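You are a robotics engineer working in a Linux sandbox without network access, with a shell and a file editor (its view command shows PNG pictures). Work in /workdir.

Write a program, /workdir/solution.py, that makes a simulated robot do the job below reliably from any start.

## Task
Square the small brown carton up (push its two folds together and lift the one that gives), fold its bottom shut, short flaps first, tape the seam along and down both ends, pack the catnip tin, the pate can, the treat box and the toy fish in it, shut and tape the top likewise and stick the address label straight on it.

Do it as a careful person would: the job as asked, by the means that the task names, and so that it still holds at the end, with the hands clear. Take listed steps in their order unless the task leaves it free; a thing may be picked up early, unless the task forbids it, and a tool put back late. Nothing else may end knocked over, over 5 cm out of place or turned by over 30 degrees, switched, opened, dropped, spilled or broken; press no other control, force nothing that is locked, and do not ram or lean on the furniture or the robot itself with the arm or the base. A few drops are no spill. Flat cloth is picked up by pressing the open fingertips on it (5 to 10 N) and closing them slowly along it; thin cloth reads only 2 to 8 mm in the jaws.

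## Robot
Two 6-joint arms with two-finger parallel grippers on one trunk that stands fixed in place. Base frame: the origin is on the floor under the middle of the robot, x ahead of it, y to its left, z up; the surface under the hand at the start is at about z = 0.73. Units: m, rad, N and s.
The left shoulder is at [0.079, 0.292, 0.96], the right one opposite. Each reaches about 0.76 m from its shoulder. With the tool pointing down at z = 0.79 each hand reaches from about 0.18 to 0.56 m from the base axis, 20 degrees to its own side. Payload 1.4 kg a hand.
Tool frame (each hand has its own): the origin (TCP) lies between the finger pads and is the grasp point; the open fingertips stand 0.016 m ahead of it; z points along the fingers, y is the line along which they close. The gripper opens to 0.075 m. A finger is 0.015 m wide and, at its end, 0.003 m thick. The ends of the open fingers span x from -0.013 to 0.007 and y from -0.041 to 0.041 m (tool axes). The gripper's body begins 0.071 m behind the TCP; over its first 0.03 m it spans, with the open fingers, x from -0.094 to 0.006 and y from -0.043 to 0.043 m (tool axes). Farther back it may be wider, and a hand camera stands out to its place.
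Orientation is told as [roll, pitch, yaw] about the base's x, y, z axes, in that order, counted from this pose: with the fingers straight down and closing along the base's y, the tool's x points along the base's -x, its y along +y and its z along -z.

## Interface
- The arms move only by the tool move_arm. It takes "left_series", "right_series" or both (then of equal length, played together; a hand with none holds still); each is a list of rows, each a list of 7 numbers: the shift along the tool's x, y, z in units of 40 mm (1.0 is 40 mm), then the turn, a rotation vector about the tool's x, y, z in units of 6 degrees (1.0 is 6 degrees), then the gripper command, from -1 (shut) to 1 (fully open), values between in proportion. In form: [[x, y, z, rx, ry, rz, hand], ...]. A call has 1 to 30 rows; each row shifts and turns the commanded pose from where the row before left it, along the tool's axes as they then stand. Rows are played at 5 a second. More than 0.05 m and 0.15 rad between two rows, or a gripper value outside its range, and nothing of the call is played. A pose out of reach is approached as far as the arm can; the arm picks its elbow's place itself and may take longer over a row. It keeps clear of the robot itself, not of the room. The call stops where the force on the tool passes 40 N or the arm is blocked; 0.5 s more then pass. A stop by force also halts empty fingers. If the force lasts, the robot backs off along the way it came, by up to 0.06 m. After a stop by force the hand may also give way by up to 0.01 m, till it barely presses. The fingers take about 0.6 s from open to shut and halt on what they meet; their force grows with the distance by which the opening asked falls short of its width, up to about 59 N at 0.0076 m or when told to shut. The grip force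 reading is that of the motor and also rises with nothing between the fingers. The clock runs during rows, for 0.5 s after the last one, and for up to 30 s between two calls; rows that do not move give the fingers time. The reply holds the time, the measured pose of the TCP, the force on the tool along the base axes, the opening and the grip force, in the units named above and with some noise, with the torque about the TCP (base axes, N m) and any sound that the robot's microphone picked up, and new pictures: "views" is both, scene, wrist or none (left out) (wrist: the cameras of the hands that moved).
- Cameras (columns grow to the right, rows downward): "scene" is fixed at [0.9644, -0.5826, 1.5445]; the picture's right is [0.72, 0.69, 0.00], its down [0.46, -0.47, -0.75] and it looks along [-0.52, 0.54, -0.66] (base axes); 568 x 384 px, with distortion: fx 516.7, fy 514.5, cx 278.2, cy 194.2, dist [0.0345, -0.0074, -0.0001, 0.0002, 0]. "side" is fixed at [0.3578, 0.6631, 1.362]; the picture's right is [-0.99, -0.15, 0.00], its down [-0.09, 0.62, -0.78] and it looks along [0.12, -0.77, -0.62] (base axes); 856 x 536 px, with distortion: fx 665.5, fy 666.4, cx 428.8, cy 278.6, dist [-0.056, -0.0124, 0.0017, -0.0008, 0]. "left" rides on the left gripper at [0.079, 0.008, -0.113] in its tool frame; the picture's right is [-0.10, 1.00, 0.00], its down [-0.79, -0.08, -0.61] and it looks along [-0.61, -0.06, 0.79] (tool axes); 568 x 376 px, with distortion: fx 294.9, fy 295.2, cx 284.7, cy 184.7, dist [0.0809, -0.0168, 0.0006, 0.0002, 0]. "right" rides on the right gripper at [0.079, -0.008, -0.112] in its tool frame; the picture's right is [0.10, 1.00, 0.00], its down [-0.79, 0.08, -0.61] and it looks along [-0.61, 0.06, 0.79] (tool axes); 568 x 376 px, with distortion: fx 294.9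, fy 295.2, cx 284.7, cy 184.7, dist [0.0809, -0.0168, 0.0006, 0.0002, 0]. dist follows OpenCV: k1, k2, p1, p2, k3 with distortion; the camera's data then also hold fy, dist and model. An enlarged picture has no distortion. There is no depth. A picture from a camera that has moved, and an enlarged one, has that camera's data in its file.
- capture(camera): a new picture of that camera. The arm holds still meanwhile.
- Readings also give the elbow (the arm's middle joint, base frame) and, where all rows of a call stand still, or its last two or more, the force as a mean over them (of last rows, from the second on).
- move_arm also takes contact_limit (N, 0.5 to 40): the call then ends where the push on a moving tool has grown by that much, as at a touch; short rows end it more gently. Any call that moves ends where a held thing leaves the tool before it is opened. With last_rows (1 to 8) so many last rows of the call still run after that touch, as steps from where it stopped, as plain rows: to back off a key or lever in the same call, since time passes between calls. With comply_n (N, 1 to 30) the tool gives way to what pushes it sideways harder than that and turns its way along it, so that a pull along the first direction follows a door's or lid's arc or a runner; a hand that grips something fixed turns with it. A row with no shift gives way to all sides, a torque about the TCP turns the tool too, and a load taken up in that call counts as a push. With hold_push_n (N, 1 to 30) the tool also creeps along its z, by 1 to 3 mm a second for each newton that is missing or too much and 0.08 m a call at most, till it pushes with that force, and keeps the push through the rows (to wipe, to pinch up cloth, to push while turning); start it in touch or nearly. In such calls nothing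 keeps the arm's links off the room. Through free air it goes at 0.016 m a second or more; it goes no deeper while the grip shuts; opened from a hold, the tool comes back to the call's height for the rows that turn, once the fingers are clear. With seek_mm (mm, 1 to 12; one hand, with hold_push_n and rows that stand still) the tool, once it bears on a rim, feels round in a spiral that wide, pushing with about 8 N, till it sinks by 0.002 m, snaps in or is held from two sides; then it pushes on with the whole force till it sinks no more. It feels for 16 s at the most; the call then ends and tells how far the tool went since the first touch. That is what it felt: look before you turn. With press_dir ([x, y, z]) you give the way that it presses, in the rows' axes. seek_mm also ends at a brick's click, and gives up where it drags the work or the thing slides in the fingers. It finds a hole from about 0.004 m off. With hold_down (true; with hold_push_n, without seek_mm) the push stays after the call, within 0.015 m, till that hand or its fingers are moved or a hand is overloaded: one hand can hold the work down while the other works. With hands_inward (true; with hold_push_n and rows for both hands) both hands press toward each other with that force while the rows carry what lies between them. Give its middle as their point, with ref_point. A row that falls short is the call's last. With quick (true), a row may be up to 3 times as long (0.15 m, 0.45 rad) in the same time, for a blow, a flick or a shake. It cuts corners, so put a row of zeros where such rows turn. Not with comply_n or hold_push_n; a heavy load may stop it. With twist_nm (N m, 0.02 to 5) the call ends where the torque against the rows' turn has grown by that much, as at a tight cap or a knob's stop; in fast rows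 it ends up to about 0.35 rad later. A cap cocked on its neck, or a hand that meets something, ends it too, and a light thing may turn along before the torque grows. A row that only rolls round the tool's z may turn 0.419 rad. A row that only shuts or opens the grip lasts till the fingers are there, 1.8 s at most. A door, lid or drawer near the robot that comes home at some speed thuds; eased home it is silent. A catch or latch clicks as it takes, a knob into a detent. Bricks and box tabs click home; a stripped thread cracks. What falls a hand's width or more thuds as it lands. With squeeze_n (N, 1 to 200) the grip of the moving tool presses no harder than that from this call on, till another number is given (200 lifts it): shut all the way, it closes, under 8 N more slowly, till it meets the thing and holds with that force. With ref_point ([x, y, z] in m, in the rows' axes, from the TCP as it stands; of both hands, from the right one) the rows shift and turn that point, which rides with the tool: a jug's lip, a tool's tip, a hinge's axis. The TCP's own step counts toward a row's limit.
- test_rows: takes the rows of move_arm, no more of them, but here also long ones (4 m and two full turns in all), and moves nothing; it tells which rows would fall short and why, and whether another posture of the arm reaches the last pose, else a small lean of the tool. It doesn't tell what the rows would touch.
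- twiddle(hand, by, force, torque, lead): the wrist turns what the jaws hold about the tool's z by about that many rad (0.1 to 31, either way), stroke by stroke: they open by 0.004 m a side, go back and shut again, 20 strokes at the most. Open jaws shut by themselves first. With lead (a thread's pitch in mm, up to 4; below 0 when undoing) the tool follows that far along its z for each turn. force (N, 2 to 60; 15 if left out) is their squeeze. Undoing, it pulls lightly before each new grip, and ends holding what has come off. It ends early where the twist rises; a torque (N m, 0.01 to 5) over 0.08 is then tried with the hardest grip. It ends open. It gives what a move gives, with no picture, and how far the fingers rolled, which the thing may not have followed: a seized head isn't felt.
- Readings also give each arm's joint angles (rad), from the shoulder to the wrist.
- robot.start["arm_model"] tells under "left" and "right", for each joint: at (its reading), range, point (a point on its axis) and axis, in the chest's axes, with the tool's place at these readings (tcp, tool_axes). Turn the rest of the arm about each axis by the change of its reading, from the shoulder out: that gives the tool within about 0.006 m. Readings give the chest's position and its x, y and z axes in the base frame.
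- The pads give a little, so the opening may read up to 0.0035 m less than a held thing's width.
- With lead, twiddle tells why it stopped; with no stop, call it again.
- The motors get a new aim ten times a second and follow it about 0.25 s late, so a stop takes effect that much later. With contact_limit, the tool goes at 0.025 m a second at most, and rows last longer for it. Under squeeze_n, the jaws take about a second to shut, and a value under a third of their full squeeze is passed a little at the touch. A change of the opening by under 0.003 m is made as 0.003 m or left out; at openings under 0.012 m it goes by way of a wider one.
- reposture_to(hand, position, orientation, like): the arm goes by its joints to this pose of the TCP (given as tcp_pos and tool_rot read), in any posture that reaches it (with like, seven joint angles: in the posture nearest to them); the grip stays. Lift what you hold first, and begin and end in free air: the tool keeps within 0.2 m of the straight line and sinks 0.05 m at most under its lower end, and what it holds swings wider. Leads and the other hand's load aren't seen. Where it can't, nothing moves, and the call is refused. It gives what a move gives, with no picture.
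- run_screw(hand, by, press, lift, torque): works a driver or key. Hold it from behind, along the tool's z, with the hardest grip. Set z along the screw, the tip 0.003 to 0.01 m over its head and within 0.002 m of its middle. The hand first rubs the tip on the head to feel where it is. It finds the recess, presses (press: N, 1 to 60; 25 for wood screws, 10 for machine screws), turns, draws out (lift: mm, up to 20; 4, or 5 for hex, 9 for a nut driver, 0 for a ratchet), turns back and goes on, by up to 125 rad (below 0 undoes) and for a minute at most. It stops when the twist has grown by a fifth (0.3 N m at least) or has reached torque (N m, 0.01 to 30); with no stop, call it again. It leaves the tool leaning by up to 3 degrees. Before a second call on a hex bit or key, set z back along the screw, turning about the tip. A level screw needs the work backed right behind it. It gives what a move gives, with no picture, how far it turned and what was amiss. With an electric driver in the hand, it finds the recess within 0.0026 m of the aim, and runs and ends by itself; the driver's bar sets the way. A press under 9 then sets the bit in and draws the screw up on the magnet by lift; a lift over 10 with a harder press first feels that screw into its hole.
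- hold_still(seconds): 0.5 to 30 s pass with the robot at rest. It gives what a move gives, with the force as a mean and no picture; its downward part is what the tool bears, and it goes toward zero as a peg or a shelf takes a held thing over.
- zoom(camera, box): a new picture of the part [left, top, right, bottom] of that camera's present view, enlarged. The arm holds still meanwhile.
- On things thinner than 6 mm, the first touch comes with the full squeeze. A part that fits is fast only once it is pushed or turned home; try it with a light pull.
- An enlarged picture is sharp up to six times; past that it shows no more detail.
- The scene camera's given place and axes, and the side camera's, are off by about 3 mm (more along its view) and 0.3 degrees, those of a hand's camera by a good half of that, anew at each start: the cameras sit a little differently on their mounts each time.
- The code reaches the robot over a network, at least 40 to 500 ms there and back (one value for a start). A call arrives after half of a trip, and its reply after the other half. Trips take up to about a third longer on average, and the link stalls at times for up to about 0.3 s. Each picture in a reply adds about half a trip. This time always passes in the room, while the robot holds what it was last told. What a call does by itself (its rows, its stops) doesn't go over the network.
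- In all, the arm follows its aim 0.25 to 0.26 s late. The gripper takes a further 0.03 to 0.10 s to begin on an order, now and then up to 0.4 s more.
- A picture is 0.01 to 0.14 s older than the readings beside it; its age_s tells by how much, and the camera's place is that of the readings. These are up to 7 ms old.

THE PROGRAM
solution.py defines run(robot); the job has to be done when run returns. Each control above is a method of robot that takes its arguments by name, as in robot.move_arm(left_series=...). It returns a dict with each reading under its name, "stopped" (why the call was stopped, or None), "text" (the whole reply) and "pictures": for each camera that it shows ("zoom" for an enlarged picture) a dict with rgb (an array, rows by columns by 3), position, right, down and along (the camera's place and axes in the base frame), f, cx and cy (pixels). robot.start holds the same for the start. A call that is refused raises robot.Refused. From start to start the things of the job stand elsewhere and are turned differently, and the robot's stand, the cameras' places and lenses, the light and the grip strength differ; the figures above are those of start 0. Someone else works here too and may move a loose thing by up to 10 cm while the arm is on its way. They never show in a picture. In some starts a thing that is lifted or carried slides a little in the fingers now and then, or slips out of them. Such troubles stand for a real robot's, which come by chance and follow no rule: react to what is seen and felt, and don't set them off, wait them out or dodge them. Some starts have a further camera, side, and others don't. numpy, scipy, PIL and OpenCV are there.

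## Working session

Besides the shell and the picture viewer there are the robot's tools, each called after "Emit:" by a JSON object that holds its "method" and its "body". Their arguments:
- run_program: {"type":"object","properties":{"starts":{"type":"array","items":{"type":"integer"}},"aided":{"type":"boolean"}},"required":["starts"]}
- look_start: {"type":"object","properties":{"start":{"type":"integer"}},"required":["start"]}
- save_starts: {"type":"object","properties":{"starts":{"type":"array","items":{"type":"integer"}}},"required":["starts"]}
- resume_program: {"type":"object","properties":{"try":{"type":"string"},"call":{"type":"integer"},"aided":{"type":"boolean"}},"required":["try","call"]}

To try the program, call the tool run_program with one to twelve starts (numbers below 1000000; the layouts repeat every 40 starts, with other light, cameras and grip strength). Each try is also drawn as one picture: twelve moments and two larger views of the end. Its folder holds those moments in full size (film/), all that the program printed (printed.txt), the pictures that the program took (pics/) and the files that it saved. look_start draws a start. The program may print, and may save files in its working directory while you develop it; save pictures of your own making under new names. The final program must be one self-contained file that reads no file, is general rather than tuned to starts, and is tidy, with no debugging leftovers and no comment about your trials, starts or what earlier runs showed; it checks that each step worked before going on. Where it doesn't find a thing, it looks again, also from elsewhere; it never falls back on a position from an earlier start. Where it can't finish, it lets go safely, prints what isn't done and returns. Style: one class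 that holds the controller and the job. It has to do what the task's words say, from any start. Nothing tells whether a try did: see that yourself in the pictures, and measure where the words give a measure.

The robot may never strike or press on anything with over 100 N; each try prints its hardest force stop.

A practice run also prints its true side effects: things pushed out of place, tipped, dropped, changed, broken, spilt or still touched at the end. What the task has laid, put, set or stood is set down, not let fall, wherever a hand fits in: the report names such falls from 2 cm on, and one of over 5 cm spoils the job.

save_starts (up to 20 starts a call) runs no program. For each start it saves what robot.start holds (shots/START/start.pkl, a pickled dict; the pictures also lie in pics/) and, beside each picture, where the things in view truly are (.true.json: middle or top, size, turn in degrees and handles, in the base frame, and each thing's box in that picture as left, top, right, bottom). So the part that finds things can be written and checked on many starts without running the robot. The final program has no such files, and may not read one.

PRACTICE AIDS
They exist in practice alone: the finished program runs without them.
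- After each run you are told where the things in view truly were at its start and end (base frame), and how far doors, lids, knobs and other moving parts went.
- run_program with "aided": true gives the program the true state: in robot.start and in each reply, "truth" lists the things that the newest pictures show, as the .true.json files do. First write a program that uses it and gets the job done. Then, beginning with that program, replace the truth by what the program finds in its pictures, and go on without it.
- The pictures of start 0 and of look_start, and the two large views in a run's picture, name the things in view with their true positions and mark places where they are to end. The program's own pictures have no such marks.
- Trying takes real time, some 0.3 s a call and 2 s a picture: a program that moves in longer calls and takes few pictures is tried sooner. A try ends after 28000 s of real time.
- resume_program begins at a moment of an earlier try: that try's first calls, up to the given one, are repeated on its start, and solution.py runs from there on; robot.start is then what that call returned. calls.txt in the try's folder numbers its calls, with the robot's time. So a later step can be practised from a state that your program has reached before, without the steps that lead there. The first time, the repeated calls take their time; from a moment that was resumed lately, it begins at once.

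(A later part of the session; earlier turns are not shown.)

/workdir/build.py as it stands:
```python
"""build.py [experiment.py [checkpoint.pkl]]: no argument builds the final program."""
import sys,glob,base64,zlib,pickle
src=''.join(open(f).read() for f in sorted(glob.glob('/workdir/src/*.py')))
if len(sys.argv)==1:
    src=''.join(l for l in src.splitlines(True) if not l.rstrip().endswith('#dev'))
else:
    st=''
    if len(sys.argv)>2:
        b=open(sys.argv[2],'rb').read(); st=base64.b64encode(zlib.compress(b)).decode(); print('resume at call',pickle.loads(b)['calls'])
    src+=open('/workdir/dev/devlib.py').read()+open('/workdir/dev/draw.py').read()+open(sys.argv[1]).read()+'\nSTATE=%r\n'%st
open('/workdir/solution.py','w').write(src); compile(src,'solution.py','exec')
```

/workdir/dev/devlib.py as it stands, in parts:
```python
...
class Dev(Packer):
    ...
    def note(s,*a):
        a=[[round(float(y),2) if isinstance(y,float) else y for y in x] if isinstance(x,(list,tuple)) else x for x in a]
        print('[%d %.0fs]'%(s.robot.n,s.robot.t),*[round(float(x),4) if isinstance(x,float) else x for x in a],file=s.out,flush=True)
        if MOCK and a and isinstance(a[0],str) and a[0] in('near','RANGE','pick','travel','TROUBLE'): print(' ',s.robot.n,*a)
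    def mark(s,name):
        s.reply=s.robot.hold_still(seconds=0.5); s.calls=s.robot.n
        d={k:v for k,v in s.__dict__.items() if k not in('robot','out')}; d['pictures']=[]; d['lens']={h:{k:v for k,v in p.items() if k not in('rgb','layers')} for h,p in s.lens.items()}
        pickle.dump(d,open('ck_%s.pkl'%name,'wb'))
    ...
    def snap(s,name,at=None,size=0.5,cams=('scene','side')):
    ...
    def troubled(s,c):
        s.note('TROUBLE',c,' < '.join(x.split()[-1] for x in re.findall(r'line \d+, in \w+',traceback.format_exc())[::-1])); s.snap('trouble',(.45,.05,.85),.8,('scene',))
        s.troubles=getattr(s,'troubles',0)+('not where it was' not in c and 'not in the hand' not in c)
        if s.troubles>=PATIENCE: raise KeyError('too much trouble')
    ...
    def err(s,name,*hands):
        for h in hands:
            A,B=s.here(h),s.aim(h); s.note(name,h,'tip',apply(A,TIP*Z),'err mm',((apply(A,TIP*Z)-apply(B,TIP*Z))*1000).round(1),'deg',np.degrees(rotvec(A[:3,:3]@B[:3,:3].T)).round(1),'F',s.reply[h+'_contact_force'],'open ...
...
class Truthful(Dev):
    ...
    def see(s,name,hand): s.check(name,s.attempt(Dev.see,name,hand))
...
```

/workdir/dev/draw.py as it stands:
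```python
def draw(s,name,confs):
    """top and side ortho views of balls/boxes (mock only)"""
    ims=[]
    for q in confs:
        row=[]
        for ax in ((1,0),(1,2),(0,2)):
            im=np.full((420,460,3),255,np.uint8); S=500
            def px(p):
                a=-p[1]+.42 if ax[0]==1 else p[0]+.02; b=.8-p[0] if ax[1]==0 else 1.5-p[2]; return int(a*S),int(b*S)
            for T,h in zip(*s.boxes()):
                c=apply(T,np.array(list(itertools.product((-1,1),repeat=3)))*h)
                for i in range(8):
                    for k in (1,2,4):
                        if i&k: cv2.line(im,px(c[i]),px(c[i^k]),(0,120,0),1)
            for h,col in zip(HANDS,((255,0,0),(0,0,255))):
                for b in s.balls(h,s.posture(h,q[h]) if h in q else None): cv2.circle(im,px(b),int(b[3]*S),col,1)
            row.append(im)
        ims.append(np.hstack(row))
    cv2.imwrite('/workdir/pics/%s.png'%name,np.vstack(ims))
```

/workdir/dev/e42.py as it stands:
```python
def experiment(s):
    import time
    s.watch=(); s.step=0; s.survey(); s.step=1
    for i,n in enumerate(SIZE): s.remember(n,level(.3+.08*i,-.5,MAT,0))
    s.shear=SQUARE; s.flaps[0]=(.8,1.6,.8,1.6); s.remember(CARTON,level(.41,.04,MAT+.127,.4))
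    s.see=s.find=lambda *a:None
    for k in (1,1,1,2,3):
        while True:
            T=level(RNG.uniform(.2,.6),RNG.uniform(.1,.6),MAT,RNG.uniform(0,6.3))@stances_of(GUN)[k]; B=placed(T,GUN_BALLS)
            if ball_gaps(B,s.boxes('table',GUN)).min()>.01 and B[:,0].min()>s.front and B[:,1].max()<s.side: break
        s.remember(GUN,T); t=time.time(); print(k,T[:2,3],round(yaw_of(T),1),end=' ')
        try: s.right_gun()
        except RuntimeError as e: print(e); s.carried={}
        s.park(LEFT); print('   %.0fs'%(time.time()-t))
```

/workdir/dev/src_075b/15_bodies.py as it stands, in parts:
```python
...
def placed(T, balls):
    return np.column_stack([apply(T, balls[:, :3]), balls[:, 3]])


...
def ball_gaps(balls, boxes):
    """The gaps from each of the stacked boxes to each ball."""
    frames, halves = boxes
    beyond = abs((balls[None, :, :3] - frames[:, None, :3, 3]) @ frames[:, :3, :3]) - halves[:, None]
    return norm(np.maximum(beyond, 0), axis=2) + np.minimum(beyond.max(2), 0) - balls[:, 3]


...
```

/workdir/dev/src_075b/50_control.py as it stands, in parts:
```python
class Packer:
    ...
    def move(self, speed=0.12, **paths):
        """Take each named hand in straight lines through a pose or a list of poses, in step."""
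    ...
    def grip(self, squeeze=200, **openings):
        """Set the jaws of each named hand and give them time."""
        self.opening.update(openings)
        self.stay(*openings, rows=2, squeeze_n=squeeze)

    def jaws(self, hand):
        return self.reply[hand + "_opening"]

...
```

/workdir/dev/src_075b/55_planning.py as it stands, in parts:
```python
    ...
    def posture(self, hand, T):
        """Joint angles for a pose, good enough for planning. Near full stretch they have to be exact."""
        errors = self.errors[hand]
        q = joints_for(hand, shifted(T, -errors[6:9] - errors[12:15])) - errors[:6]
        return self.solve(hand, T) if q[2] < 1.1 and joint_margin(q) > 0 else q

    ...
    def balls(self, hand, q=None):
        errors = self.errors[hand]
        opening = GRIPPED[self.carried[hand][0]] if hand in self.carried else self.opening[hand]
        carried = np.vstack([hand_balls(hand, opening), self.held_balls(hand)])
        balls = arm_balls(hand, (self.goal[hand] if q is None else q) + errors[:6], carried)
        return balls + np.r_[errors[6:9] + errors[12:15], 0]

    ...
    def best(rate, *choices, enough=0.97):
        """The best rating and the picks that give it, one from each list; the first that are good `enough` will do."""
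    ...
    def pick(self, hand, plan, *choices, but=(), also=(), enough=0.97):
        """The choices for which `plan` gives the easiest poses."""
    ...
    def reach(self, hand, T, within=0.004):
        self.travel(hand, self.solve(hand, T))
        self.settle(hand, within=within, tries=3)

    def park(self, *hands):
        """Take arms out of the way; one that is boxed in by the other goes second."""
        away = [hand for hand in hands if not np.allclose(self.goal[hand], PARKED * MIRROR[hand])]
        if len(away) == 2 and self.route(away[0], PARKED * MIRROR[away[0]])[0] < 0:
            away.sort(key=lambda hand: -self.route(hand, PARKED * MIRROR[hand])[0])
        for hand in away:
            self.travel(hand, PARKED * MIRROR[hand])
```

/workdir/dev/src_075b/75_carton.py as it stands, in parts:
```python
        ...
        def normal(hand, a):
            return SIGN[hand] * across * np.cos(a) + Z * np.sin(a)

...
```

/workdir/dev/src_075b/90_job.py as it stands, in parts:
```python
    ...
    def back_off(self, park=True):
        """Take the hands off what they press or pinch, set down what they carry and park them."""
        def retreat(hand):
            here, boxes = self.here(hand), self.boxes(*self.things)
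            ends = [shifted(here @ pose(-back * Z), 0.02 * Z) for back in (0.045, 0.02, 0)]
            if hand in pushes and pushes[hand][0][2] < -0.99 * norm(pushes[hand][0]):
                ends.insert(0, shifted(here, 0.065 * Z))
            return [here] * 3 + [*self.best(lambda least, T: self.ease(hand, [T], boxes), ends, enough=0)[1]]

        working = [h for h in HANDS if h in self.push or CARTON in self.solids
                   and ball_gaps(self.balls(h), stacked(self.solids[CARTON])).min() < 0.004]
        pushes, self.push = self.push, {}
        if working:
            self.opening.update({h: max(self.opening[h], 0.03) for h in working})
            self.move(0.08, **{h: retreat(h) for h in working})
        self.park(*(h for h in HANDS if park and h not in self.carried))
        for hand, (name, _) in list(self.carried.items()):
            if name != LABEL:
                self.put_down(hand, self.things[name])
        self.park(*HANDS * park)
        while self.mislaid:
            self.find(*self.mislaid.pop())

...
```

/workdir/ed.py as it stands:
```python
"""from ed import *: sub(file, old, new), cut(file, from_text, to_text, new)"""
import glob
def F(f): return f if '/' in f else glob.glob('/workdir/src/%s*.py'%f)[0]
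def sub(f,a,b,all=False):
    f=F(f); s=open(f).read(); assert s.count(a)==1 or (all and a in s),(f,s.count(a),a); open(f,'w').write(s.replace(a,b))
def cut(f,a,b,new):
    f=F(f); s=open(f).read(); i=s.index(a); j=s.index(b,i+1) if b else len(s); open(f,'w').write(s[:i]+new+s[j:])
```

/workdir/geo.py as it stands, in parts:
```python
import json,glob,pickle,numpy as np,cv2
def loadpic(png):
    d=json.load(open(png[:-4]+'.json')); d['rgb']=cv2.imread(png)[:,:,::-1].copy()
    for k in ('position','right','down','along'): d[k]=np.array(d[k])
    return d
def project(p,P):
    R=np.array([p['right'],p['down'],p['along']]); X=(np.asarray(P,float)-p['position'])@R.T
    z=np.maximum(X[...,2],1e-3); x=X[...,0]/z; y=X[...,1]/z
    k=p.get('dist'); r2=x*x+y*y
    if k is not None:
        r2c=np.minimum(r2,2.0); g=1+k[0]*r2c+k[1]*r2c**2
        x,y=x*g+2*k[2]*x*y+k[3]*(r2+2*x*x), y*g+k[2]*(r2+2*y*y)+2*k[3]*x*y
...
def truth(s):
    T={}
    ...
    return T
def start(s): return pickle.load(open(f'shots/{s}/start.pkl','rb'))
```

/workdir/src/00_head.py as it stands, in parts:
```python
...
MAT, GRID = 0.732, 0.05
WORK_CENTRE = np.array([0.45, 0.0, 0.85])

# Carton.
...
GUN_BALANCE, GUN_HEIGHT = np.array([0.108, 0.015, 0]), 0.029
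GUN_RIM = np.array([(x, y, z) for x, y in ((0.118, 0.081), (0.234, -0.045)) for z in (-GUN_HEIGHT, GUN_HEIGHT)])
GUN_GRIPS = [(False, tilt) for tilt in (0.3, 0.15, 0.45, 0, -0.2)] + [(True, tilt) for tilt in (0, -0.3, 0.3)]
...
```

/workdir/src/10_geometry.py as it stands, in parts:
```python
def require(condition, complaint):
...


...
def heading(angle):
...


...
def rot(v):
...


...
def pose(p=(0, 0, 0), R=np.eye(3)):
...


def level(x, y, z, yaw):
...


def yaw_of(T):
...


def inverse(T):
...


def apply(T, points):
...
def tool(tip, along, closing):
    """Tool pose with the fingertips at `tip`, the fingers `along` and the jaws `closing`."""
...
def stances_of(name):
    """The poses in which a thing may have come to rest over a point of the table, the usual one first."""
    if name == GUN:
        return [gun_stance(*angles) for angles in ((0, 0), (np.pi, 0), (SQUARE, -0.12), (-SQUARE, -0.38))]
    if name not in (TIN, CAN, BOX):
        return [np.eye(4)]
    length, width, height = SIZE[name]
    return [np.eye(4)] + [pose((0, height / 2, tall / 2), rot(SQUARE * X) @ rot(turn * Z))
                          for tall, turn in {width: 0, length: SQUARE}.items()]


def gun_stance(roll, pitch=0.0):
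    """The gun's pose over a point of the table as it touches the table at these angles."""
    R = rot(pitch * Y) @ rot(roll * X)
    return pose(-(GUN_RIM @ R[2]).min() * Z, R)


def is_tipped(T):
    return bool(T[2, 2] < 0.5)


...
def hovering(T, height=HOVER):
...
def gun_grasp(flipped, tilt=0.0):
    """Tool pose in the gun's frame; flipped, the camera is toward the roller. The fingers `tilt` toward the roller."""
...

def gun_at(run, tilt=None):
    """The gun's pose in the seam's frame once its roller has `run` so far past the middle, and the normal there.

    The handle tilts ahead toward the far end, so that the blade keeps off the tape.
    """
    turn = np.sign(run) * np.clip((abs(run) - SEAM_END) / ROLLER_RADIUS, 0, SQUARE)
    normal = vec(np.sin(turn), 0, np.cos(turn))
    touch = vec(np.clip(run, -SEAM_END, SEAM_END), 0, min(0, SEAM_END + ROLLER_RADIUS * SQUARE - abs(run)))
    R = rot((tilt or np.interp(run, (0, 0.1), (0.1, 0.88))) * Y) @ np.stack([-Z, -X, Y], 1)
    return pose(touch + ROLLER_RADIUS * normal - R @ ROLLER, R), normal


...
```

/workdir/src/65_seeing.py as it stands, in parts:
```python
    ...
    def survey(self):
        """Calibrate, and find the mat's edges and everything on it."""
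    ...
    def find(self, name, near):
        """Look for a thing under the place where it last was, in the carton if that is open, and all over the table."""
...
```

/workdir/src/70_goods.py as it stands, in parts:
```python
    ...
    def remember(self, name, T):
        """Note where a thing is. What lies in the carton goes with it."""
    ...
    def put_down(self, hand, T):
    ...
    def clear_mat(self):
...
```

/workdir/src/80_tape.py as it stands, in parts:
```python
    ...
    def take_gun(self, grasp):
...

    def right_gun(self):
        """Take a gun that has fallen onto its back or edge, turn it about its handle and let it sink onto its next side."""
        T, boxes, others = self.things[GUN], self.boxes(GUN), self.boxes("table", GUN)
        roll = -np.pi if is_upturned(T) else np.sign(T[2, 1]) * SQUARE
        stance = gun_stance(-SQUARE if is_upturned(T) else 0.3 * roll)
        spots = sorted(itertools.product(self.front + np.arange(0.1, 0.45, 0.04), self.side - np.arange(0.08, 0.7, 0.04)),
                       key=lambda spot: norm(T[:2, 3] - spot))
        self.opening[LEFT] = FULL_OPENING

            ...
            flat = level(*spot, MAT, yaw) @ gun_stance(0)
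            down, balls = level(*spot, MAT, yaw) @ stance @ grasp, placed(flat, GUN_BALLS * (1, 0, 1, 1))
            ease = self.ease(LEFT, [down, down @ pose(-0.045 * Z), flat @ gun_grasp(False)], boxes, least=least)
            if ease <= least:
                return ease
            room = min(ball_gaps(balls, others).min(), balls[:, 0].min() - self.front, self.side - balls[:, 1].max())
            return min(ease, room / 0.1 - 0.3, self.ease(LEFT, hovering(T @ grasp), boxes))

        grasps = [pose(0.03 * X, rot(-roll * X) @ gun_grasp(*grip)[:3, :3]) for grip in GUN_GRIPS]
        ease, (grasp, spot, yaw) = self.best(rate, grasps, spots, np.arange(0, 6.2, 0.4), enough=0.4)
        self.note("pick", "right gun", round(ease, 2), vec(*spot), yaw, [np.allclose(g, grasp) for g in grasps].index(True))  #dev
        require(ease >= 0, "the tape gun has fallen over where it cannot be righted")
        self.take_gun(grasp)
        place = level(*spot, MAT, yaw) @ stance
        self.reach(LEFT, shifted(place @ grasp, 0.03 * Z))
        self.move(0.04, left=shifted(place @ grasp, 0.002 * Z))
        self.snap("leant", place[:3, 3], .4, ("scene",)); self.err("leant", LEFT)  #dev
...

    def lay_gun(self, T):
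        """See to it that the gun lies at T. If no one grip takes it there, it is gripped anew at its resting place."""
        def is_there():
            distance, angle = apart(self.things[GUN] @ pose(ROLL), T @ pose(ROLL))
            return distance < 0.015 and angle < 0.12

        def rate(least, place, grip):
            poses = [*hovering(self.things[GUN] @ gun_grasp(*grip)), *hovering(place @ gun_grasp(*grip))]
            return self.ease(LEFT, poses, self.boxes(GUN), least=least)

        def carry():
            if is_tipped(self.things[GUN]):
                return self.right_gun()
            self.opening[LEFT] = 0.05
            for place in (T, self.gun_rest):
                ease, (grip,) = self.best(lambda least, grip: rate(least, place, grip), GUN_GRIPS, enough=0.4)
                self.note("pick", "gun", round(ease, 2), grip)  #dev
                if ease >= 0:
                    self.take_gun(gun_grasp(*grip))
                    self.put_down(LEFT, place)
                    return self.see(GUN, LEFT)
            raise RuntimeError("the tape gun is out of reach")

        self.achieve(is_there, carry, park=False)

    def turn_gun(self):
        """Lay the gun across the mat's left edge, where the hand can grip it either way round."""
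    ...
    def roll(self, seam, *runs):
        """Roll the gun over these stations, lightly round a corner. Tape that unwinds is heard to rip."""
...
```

```bash
cd /workdir && python3 - <<'EOF'
from ed import *
cut('80','    def right_gun(self):','    def lay_gun(self, T):','''    def pass_gun(self, taker):
        """Pass the gun to the other hand where both arms have room. The left takes the handle, the right the roll."""
        giver, boxes, back = OTHER[taker], self.boxes(), pose(-HOVER * Z)
        held, random = self.carried[giver][1], np.random.default_rng(0)
        self.opening[taker] = FULL_OPENING

        def rate(least, T, grasp):
            ease = self.ease(giver, [T @ held, T @ held @ back], boxes, least=least)
            if ease <= least:
                return ease
            arm = np.delete(self.balls(giver, self.posture(giver, T @ held)), np.s_[HAND_BALLS:-LINK_BALLS], 0)
            return min(ease, self.ease(taker, [T @ grasp, T @ grasp @ back], boxes, [arm], least))

        places = [pose(random.normal(MEETING_PLACE, 0.05), rot(random.uniform(-3, 3, 3))) @ pose(-GUN_BALANCE)
                  for _ in range(6000)]
        grasps = [gun_grasp(False), gun_grasp(True)] if taker == LEFT else map(roll_grasp, (1.6, 1.3, 1.0))
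        ease, (T, grasp) = self.best(rate, places, grasps)
        self.note("pick", "pass", taker, round(ease, 2), T[:3, 3], T[2, :3])  #dev
        require(ease > 0, "the hands find no room to pass the tape gun")
        self.reach(giver, T @ held, 0.002)
        self.reach(taker, T @ grasp @ back, 0.002)
        self.move(0.03, **{taker: T @ grasp})
        self.err("pass", *HANDS); self.snap("pass", apply(T, ROLL), .4, ("scene",))  #dev
        require(norm(self.lag(taker)) < 0.012, "the jaws do not get round the tape gun")
        self.grip(SOFT_SQUEEZE, **{taker: 0.0})
        self.grip(**{taker: 0.0})
        require(self.jaws(taker) > GRIPPED[GUN] / 2, "the jaws have missed the tape gun")
        self.err("both", *HANDS)  #dev
        self.carried, self.things[GUN] = {taker: (GUN, grasp)}, self.gun_rest
        self.grip(**{giver: FULL_OPENING, taker: 0.0})
        self.move(0.05, **{giver: T @ held @ back})
        self.park(giver)

    def right_gun(self):
        """Turn the gun the right way up between the hands, if it has fallen onto its back or edge."""
        T = self.things[GUN]
        self.opening[LEFT] = 0.06

        def grasp(flipped, tilt):
            return pose(0.025 * X, rot(-np.arctan2(T[2, 1], T[2, 2]) * X) @ gun_grasp(flipped, tilt)[:3, :3])

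        self.take_gun(grasp(*self.pick(LEFT, lambda *grip: hovering(T @ grasp(*grip)), (True, False),
                                       (0, 0.3, -0.3, 0.6), but=(GUN,), enough=0.5)))
        self.pass_gun(RIGHT)
        self.pass_gun(LEFT)
        self.put_down(LEFT, self.gun_rest)
        self.see(GUN, LEFT)

''')
sub('10','''def gun_at(run, tilt=None):''','''def roll_grasp(bearing):
    """Tool pose in the gun's frame that pinches the roll's faces from this side."""
    return tool(ROLL + 0.024 * heading(bearing), -heading(bearing), -Z)


def gun_at(run, tilt=None):''')
cut('10','def gun_stance(','def is_tipped','')
sub('10','''        return [gun_stance(*angles) for angles in ((0, 0), (np.pi, 0), (SQUARE, -0.12), (-SQUARE, -0.38))]
''','''        return [pose(height * Z, rot(pitch * Y) @ rot(roll * X)) for roll, pitch, height in GUN_STANCES]
''')
cut('00','GUN_RIM =','GUN_GRIPS','GUN_STANCES = (0, 0, GUN_HEIGHT), (np.pi, 0, GUN_HEIGHT), (SQUARE, -0.12, 0.017), (-SQUARE, -0.38, 0.031)\n')
sub('00','''WORK_CENTRE = np.array([0.45, 0.0, 0.85])
''','''WORK_CENTRE, MEETING_PLACE = np.array([(0.45, 0.0, 0.85), (0.5, 0.0, 1.1)])
''')
sub('90','''        for hand, (name, _) in list(self.carried.items()):
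''','''        if RIGHT in self.carried and self.carried[RIGHT][0] == GUN:
            self.pass_gun(LEFT)
        for hand, (name, _) in list(self.carried.items()):
''')
sub('dev/e42.py',"    s.see=s.find=lambda *a:None\n","    s.see=s.find=lambda *a:None; s.turn_gun()\n")
EOF
sed -n 71,77p src/10_geometry.py; python3 build.py dev/e42.py; for n in 0 12; do OMP_NUM_THREADS=1 python3 mock.py $n > /tmp/m$n.txt 2>&1 & done; wait; cat /tmp/m0.txt /tmp/m12.txt | cut -c1-150
```

```text
def tool(tip, along, closing):
    """Tool pose with the fingertips at `tip`, the fingers `along` and the jaws `closing`."""
    z = unit(along)
    x = unit(np.cross(closing, z))
    return pose(tip - TIP * z, np.stack([x, np.cross(z, x), z], 1))


  3 pick left 1 [0.08, -1.4]
  3 pick gun 0.45 [False, 0.3]
1 [0.592 0.12 ] 2.0   14 pick left -0.16 [True, -0.3]
the left arm has no room for its next move
   0s
1 [0.383 0.192] 1.2   16 pick left 0.63 [False, 0]
  22 pick pass right 1 [0.486 0.047 1.068] [ 0.914  0.207 -0.349]
  27 near {'arms': -18}
  28 near {'arms': -18}
  32 pick pass left 0.3 [0.483 0.015 1.173] [-0.824  0.432 -0.367]
   6s
1 [0.425 0.205] 0.9   49 pick left 1 [False, 0]
  55 pick pass right 1 [0.486 0.047 1.068] [ 0.914  0.207 -0.349]
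  59 near {'arms': -18}
  60 near {'arms': -18}
  64 pick pass left 0.3 [0.483 0.015 1.173] [-0.824  0.432 -0.367]
   7s
2 [0.34  0.385] -1.5   81 pick left 1 [True, 0]
  87 pick pass right 1 [0.548 0.078 1.199] [-0.057 -0.249 -0.967]
  90 near {'arms': 0}
  92 near {'arms': -26}
  93 near {'arms': -26}
  95 near {'arms': -17}
  96 near {'arms': -7}
  97 pick pass left 0.08 [0.45  0.12  1.102] [-0.604  0.796  0.033]
  103 near {'arms': 0}
   7s
3 [0.488 0.216] -2.7   112 pick left 0.45 [True, -0.3]
  118 pick pass right 1 [0.603 0.05  1.029] [ 0.565 -0.254  0.785]
  118 travel left room -0.0032605694557751794
  124 near {'arms': -24}
  125 near {'arms': -24}
  129 pick pass left 0.08 [0.45  0.12  1.102] [-0.604  0.796  0.033]
  136 near {'arms': 0}
   5s
mock ok 145 calls 357 s
  3 pick left 0.78 [0.08, -1.3]
  3 pick gun 0.53 [False, 0.15]
1 [0.466 0.43 ] -2.2   14 pick left 1 [True, 0]
  20 pick pass right 1 [0.539 0.009 1.103] [ 0.525 -0.674 -0.519]
  22 near {'arms': -1}
  25 near {'arms': -33}
  26 near {'arms': -33}
  30 pick pass left 0.56 [0.578 0.048 1.135] [-0.402  0.868 -0.29 ]
  36 near {'arms': -1}
   6s
1 [0.479 0.267] 1.9   45 pick left 1 [True, 0]
  52 pick pass right 1 [0.539 0.009 1.103] [ 0.525 -0.674 -0.519]
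  55 near {'arms': -1}
  57 near {'arms': -33}
  58 near {'arms': -33}
  62 pick pass left 0.56 [0.578 0.048 1.135] [-0.402  0.868 -0.29 ]
  68 near {'arms': -1}
   7s
1 [0.432 0.463] -1.5   77 pick left 1 [True, 0]
  83 pick pass right 1 [0.539 0.009 1.103] [ 0.525 -0.674 -0.519]
  85 near {'arms': -1}
  87 near {'arms': -33}
  88 near {'arms': -33}
  92 pick pass left 0.56 [0.578 0.048 1.135] [-0.402  0.868 -0.29 ]
  98 near {'arms': -1}
   5s
2 [0.521 0.37 ] 0.4   107 pick left 1 [False, 0]
  109 near {'left tape gun': -3}
  110 near {'left tape gun': -17}
  111 near {'left tape gun': -17}
  113 pick pass right 1 [0.552 0.134 1.061] [ 0.499 -0.125 -0.858]
  115 near {'arms': -1}
  117 near {'arms': -34}
  118 near {'arms': -34}
  119 near {'arms': -7}
  123 pick pass left 0.56 [0.578 0.048 1.135] [-0.402  0.868 -0.29 ]
  129 near {'arms': -1}
   5s
3 [0.558 0.195] 2.9   138 pick left -3.73 [True, -0.3]
the left arm has no room for its next move
   0s
mock ok 138 calls 330 s
```

```bash
cd /workdir && cat > dev/e43.py <<'EOF'
def experiment(s):
    import time
    s.watch=(); s.step=0; s.survey(); s.step=1
    for i,n in enumerate(SIZE): s.remember(n,level(.3+.08*i,-.5,MAT,0))
    s.shear=SQUARE; s.flaps[0]=(.8,1.6,.8,1.6); s.remember(CARTON,level(.41,.04,MAT+.127,.4)); boxes=s.boxes(GUN); back=pose(-.05*Z)
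    r=np.random.default_rng(0); s.opening=dict.fromkeys(HANDS,.075)
    P=[pose(r.normal((.5,0,1.1),.06),Rotation.from_quat(r.normal(size=4)).as_matrix())@pose(-GUN_BALANCE) for _ in range(12000)]
    L={'F':gun_grasp(False),'T':gun_grasp(True),'F.4':gun_grasp(False,.4),'T.4':gun_grasp(True,.4)}
    for n,roll in (('up',np.pi),('e+',SQUARE),('e-',-SQUARE)):
        for f in (0,1): L[n+str(f)]=pose(.02*X,rot(-roll*X)@gun_grasp(f)[:3,:3])
    E={k:np.array([s.ease(LEFT,[T@g,T@g@back],boxes,least=.3) for T in P]) for k,g in L.items()}
    for sg in (1,-1):
      for b in (1.9,1.55,1.2,.9):
        g=roll_grasp(b)@level(0,0,0,np.pi*(sg<0)); e=np.array([s.ease(RIGHT,[T@g,T@g@back],boxes,least=.3) for T in P]); print(sg,b,end=' ')
        for k in L:
            I=np.where((e>.3)&(E[k]>.3))[0]
            v=np.array([min(E[k][i],s.ease(RIGHT,[P[i]@g],boxes,[s.balls(LEFT,s.posture(LEFT,P[i]@L[k]))])) for i in I]+[0])
            print('%s %.1f/%d'%(k,v.max(),(v>.5).sum()),end='  ')
        print()
EOF
python3 build.py dev/e43.py; time OMP_NUM_THREADS=1 python3 mock.py 0
```

```text
1 1.9 F 0.0/0  T 0.0/0  F.4 0.0/0  T.4 1.0/9  up0 1.0/134  up1 0.8/1  e+0 0.0/0  e+1 0.0/0  e-0 1.0/7  e-1 1.0/20  
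1 1.55 F 0.0/0  T 1.0/2  F.4 0.0/0  T.4 1.0/12  up0 1.0/139  up1 0.5/1  e+0 0.0/0  e+1 0.1/0  e-0 0.8/3  e-1 0.5/1  
1 1.2 F 0.0/0  T 1.0/2  F.4 0.0/0  T.4 1.0/10  up0 1.0/137  up1 1.0/4  e+0 0.7/20  e+1 1.0/41  e-0 1.0/21  e-1 1.0/13  
1 0.9 F 0.0/0  T 1.0/2  F.4 0.0/0  T.4 1.0/7  up0 1.0/148  up1 1.0/16  e+0 1.0/109  e+1 1.0/53  e-0 1.0/43  e-1 1.0/32  
-1 1.9 F 0.3/0  T 1.0/190  F.4 1.0/1  T.4 1.0/196  up0 0.8/2  up1 0.0/0  e+0 0.0/0  e+1 0.0/0  e-0 1.0/15  e-1 1.0/36  
-1 1.55 F 0.0/0  T 1.0/189  F.4 0.0/0  T.4 1.0/173  up0 0.7/2  up1 0.0/0  e+0 0.0/0  e+1 0.0/0  e-0 0.7/2  e-1 1.0/3  
-1 1.2 F 1.0/3  T 1.0/191  F.4 0.6/1  T.4 1.0/179  up0 0.0/0  up1 0.0/0  e+0 0.0/0  e+1 0.5/3  e-0 1.0/22  e-1 1.0/12  
-1 0.9 F 1.0/17  T 1.0/165  F.4 1.0/11  T.4 1.0/133  up0 0.0/0  up1 0.0/0  e+0 1.0/57  e+1 1.0/125  e-0 1.0/41  e-1 1.0/28  
mock ok 3 calls 8 s
real	0m57.258s
user	0m50.617s
sys	0m0.066s
```

```bash
cd /workdir && python3 - <<'EOF'
from ed import *
cut('80','    def pass_gun(self, taker):','        self.note("pick", "pass"','''    def pass_gun(self, taker):
        """Pass the gun to the other hand where both arms have room. The left takes the handle, the right the roll."""
        giver, boxes, back = OTHER[taker], self.boxes(), pose(-0.05 * Z)
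        grasp = gun_grasp(True) if taker == LEFT else tool(ROLL + 0.022 * heading(1.0), -heading(1.0), -Z)
        held, random = self.carried[giver][1], np.random.default_rng(0)
        self.opening[taker] = FULL_OPENING

        def rate(least, T):
            ease = self.ease(giver, [T @ held, T @ held @ back], boxes, least=least)
            if ease <= least:
                return ease
            arm = np.delete(self.balls(giver, self.posture(giver, T @ held)), np.s_[HAND_BALLS:-LINK_BALLS], 0)
            return min(ease, self.ease(taker, [T @ grasp, T @ grasp @ back], boxes, [arm], least))

        attitudes = Rotation.from_quat(random.normal(size=(20000, 4))).as_matrix()
        places = [pose(random.normal(MEETING_PLACE, 0.06), R) @ pose(-GUN_BALANCE) for R in attitudes]
        ease, (T,) = self.best(rate, places, enough=0.8)
''')
cut('10','def roll_grasp(','def gun_at(','')
cut('80','    def right_gun(self):','        self.pass_gun(RIGHT)','''    def right_gun(self):
        """Turn the gun the right way up between the hands, after it has fallen onto its back or edge."""
        T = self.things[GUN]
        self.opening[LEFT] = 0.06

        def plan(along, flipped, tilt, lean):
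            R = rot((lean - np.arctan2(T[2, 1], T[2, 2])) * X) @ gun_grasp(flipped, tilt)[:3, :3]
            return hovering(T @ pose(along * X, R))

        along, flipped, tilt, lean = self.pick(LEFT, plan, (0.025, 0), (False, True), (0, 0.3, -0.3, 0.6, -0.6), (0,),
                                               but=(GUN,), also=self.solids[GUN][1:], enough=0.3)
        self.take_gun(inverse(T) @ plan(along, flipped, tilt, lean)[0])
''')
cut('80','        def plan(along, flipped, tilt, lean):','        self.pass_gun(RIGHT)','''        def plan(along, tilt, flipped):
            R = rot(-np.arctan2(T[2, 1], T[2, 2]) * X) @ gun_grasp(flipped, tilt)[:3, :3]
            return hovering(T @ pose(along * X, R))

        picks = self.pick(LEFT, plan, (0.028, 0.005), (0, 0.3, -0.3, 0.6, -0.6), (False, True),
                          but=(GUN,), also=self.solids[GUN][1:], enough=0.3)
        self.take_gun(inverse(T) @ plan(*picks)[0])
''')
sub('80','''        T = self.things[GUN]
        self.opening[LEFT] = 0.06
''','''        T, self.opening[LEFT] = self.things[GUN], 0.05
''')
sub('dev/e42.py','(1,1,1,2,3)','(1,1,1,1,1,2,2,3,3)')
sub('dev/e42.py','RNG.uniform(.2,.6)','RNG.uniform(.25,.56)')
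EOF
python3 build.py dev/e42.py; for n in 3 12; do OMP_NUM_THREADS=1 python3 mock.py $n > /tmp/m$n.txt 2>&1 & done; wait; cat /tmp/m3.txt /tmp/m12.txt | grep -v "near {'arms" | cut -c1-150
```

```text
  3 pick left 1 [0.08, -1.0]
  3 pick gun 0.71 [False, 0.15]
1 [0.425 0.413] -0.5   14 pick left 0.91 [0.03, 0, False]
  20 pick pass right 1 [0.626 0.145 1.062] [ 0.764 -0.482 -0.429]
  31 pick pass left 0.72 [0.442 0.077 1.175] [-0.462  0.831 -0.309]
   9s
1 [0.519 0.15 ] 2.9   47 pick left -0.19 [0.01, 0, True]
the left arm has no room for its next move
   0s
1 [0.355 0.456] -1.5   47 pick left 0.91 [0.03, 0, False]
  54 pick pass right 1 [0.626 0.145 1.062] [ 0.764 -0.482 -0.429]
  64 pick pass left 0.72 [0.442 0.077 1.175] [-0.462  0.831 -0.309]
   10s
1 [0.547 0.181] 1.9   80 pick left 0.67 [0.03, 0, True]
  87 pick pass right 1 [0.486 0.136 1.07 ] [ 0.498 -0.386 -0.776]
  96 pick pass left 0.72 [0.442 0.077 1.175] [-0.462  0.831 -0.309]
   11s
1 [0.426 0.215] -2.7   112 pick left 0.89 [0.03, 0, True]
  118 pick pass right 1 [0.486 0.136 1.07 ] [ 0.498 -0.386 -0.776]
  118 travel left room -0.007226580809457723
  127 pick pass left 0.72 [0.442 0.077 1.175] [-0.462  0.831 -0.309]
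   10s
2 [0.299 0.264] 1.4   143 pick left 1 [0.03, 0, True]
  150 pick pass right 1 [0.556 0.036 1.107] [ 0.124  0.118 -0.985]
  160 pick pass left 0.72 [0.442 0.077 1.175] [-0.462  0.831 -0.309]
   10s
2 [0.301 0.246] 1.8   176 pick left 1 [0.03, 0, True]
  183 pick pass right 1 [0.556 0.036 1.107] [ 0.124  0.118 -0.985]
  193 pick pass left 0.72 [0.442 0.077 1.175] [-0.462  0.831 -0.309]
   10s
3 [0.501 0.328] -2.6   209 pick left 1 [0.03, -0.3, True]
  215 pick pass right 0.91 [0.625 0.111 1.143] [0.211 0.103 0.972]
  225 pick pass left 0.72 [0.442 0.077 1.175] [-0.462  0.831 -0.309]
   9s
3 [0.386 0.289] 0.3   242 pick left 1 [0.03, 0, False]
  248 pick pass right 1 [0.625 0.111 1.143] [0.211 0.103 0.972]
  260 pick pass left 0.72 [0.442 0.077 1.175] [-0.462  0.831 -0.309]
   8s
mock ok 277 calls 684 s
  3 pick left 0.78 [0.08, -1.3]
  3 pick gun 0.53 [False, 0.15]
1 [0.466 0.267] 1.9   14 pick left 0.91 [0.03, 0, False]
  21 pick pass right 1 [0.626 0.145 1.062] [ 0.764 -0.482 -0.429]
  32 pick pass left 0.72 [0.442 0.077 1.175] [-0.462  0.831 -0.309]
   8s
1 [0.43  0.463] -1.5   49 pick left 0.91 [0.03, 0, False]
  56 pick pass right 1 [0.626 0.145 1.062] [ 0.764 -0.482 -0.429]
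  66 pick pass left 0.72 [0.442 0.077 1.175] [-0.462  0.831 -0.309]
   10s
1 [0.499 0.37 ] 0.4   83 pick left 0.82 [0.03, 0, False]
  89 pick pass right 1 [0.626 0.145 1.062] [ 0.764 -0.482 -0.429]
  99 pick pass left 0.72 [0.442 0.077 1.175] [-0.462  0.831 -0.309]
   10s
1 [0.432 0.221] 1.1   116 pick left 0.91 [0.03, 0, False]
  122 pick pass right 1 [0.626 0.145 1.062] [ 0.764 -0.482 -0.429]
  132 pick pass left 0.72 [0.442 0.077 1.175] [-0.462  0.831 -0.309]
   8s
1 [0.489 0.418] -2.1   149 pick left 1 [0.03, 0, True]
  155 pick pass right 1 [0.486 0.136 1.07 ] [ 0.498 -0.386 -0.776]
  164 pick pass left 0.72 [0.442 0.077 1.175] [-0.462  0.831 -0.309]
   8s
2 [0.496 0.25 ] 0.4   181 pick left 0.31 [0.03, 0.3, False]
  187 pick pass right 1 [0.37  0.169 1.031] [ 0.379  0.331 -0.864]
  195 travel left room -0.0015823057429835974
  197 pick pass left 0.72 [0.442 0.077 1.175] [-0.462  0.831 -0.309]
   8s
2 [0.452 0.413] -0.8   214 pick left 0.38 [0.03, 0, True]
  220 pick pass right 1 [0.556 0.036 1.107] [ 0.124  0.118 -0.985]
  229 pick pass left 0.72 [0.442 0.077 1.175] [-0.462  0.831 -0.309]
   8s
3 [0.501 0.315] -0.1   246 pick left 1 [0.03, 0, False]
  252 pick pass right 1 [0.625 0.111 1.143] [0.211 0.103 0.972]
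  263 pick pass left 0.72 [0.442 0.077 1.175] [-0.462  0.831 -0.309]
   8s
3 [0.488 0.288] 0.5   281 pick left 1 [0.03, 0, False]
  287 pick pass right 1 [0.625 0.111 1.143] [0.211 0.103 0.972]
  299 pick pass left 0.72 [0.442 0.077 1.175] [-0.462  0.831 -0.309]
   7s
mock ok 317 calls 779 s
```

```bash
cd /workdir && cat > dev/e44.py <<'EOF'
def experiment(s):
    global gun_grasp
    s.watch=(); s.step=0; s.survey(); s.step=1; s.clear_mat(); s.turn_gun(); s.mark('2'); real=gun_grasp
    if MOCK: s.see=s.find=lambda *a:None
    rng=np.random.default_rng(int(abs(s.robot.start['left_tcp_pos'][1])*1e4))
    for k in (1,*rng.permutation([2,3]),1):
        S=stances_of(GUN)[k]; s.opening[LEFT]=.05; boxes=s.boxes(GUN)
        G=pose(.02*X,rot(-GUN_STANCES[k][0]*X)@real(k!=1)[:3,:3])
        for i in range(9999):
            T=level(rng.uniform(.25,.56),rng.uniform(.1,.6),MAT,rng.uniform(0,6.3))@S; B=placed(T,GUN_BALLS)
            if ball_gaps(B,s.boxes('table',GUN)).min()>.01 and B[:,0].min()>s.front and B[:,1].max()<s.side and s.ease(LEFT,hovering(T@G),boxes)>.3: break
        s.note('SETUP',k,T[:2,3],round(np.degrees(yaw_of(T))),i)
        try:
            s.take_gun(real(True)); s.pass_gun(RIGHT); gun_grasp=lambda *a:G; s.pass_gun(LEFT); gun_grasp=real
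            s.put_down(LEFT,T); s.park(LEFT); s.snap('put',apply(T,ROLL),.45,('scene',))
            if not MOCK: s.remember(GUN,level(*T[:2,3]+.03,MAT+GUN_HEIGHT,0))
            s.find(GUN,T[:3,3]+.03)
        except RuntimeError as e: gun_grasp=real; s.troubled('setup: '+str(e)); s.back_off()
        s.lay_gun(s.gun_rest); s.note('RIGHTED',k)
EOF
python3 build.py dev/e44.py; OMP_NUM_THREADS=1 python3 mock.py 12 | grep -v "near {'arms" | tail -12 | cut -c1-150
```

```text
  175 pick pass left 0.72 [0.442 0.077 1.175] [-0.462  0.831 -0.309]
  198 pick pass right 0.72 [0.442 0.077 1.175] [-0.462  0.831 -0.309]
  209 pick pass left 0.74 [0.597 0.048 1.117] [ 0.4   -0.047 -0.916]
  226 pick left 1 [0.03, 0, True]
  232 pick pass right 1 [0.556 0.036 1.107] [ 0.124  0.118 -0.985]
  241 pick pass left 0.72 [0.442 0.077 1.175] [-0.462  0.831 -0.309]
  263 pick pass right 0.72 [0.442 0.077 1.175] [-0.462  0.831 -0.309]
  274 pick pass left 1 [ 0.55  -0.027  0.917] [ 0.978  0.1   -0.182]
  291 pick left 0.41 [0.03, 0, False]
  297 pick pass right 1 [ 0.55  -0.027  0.917] [ 0.978  0.1   -0.182]
  307 pick pass left 0.72 [0.442 0.077 1.175] [-0.462  0.831 -0.309]
mock ok 323 calls 733 s
```

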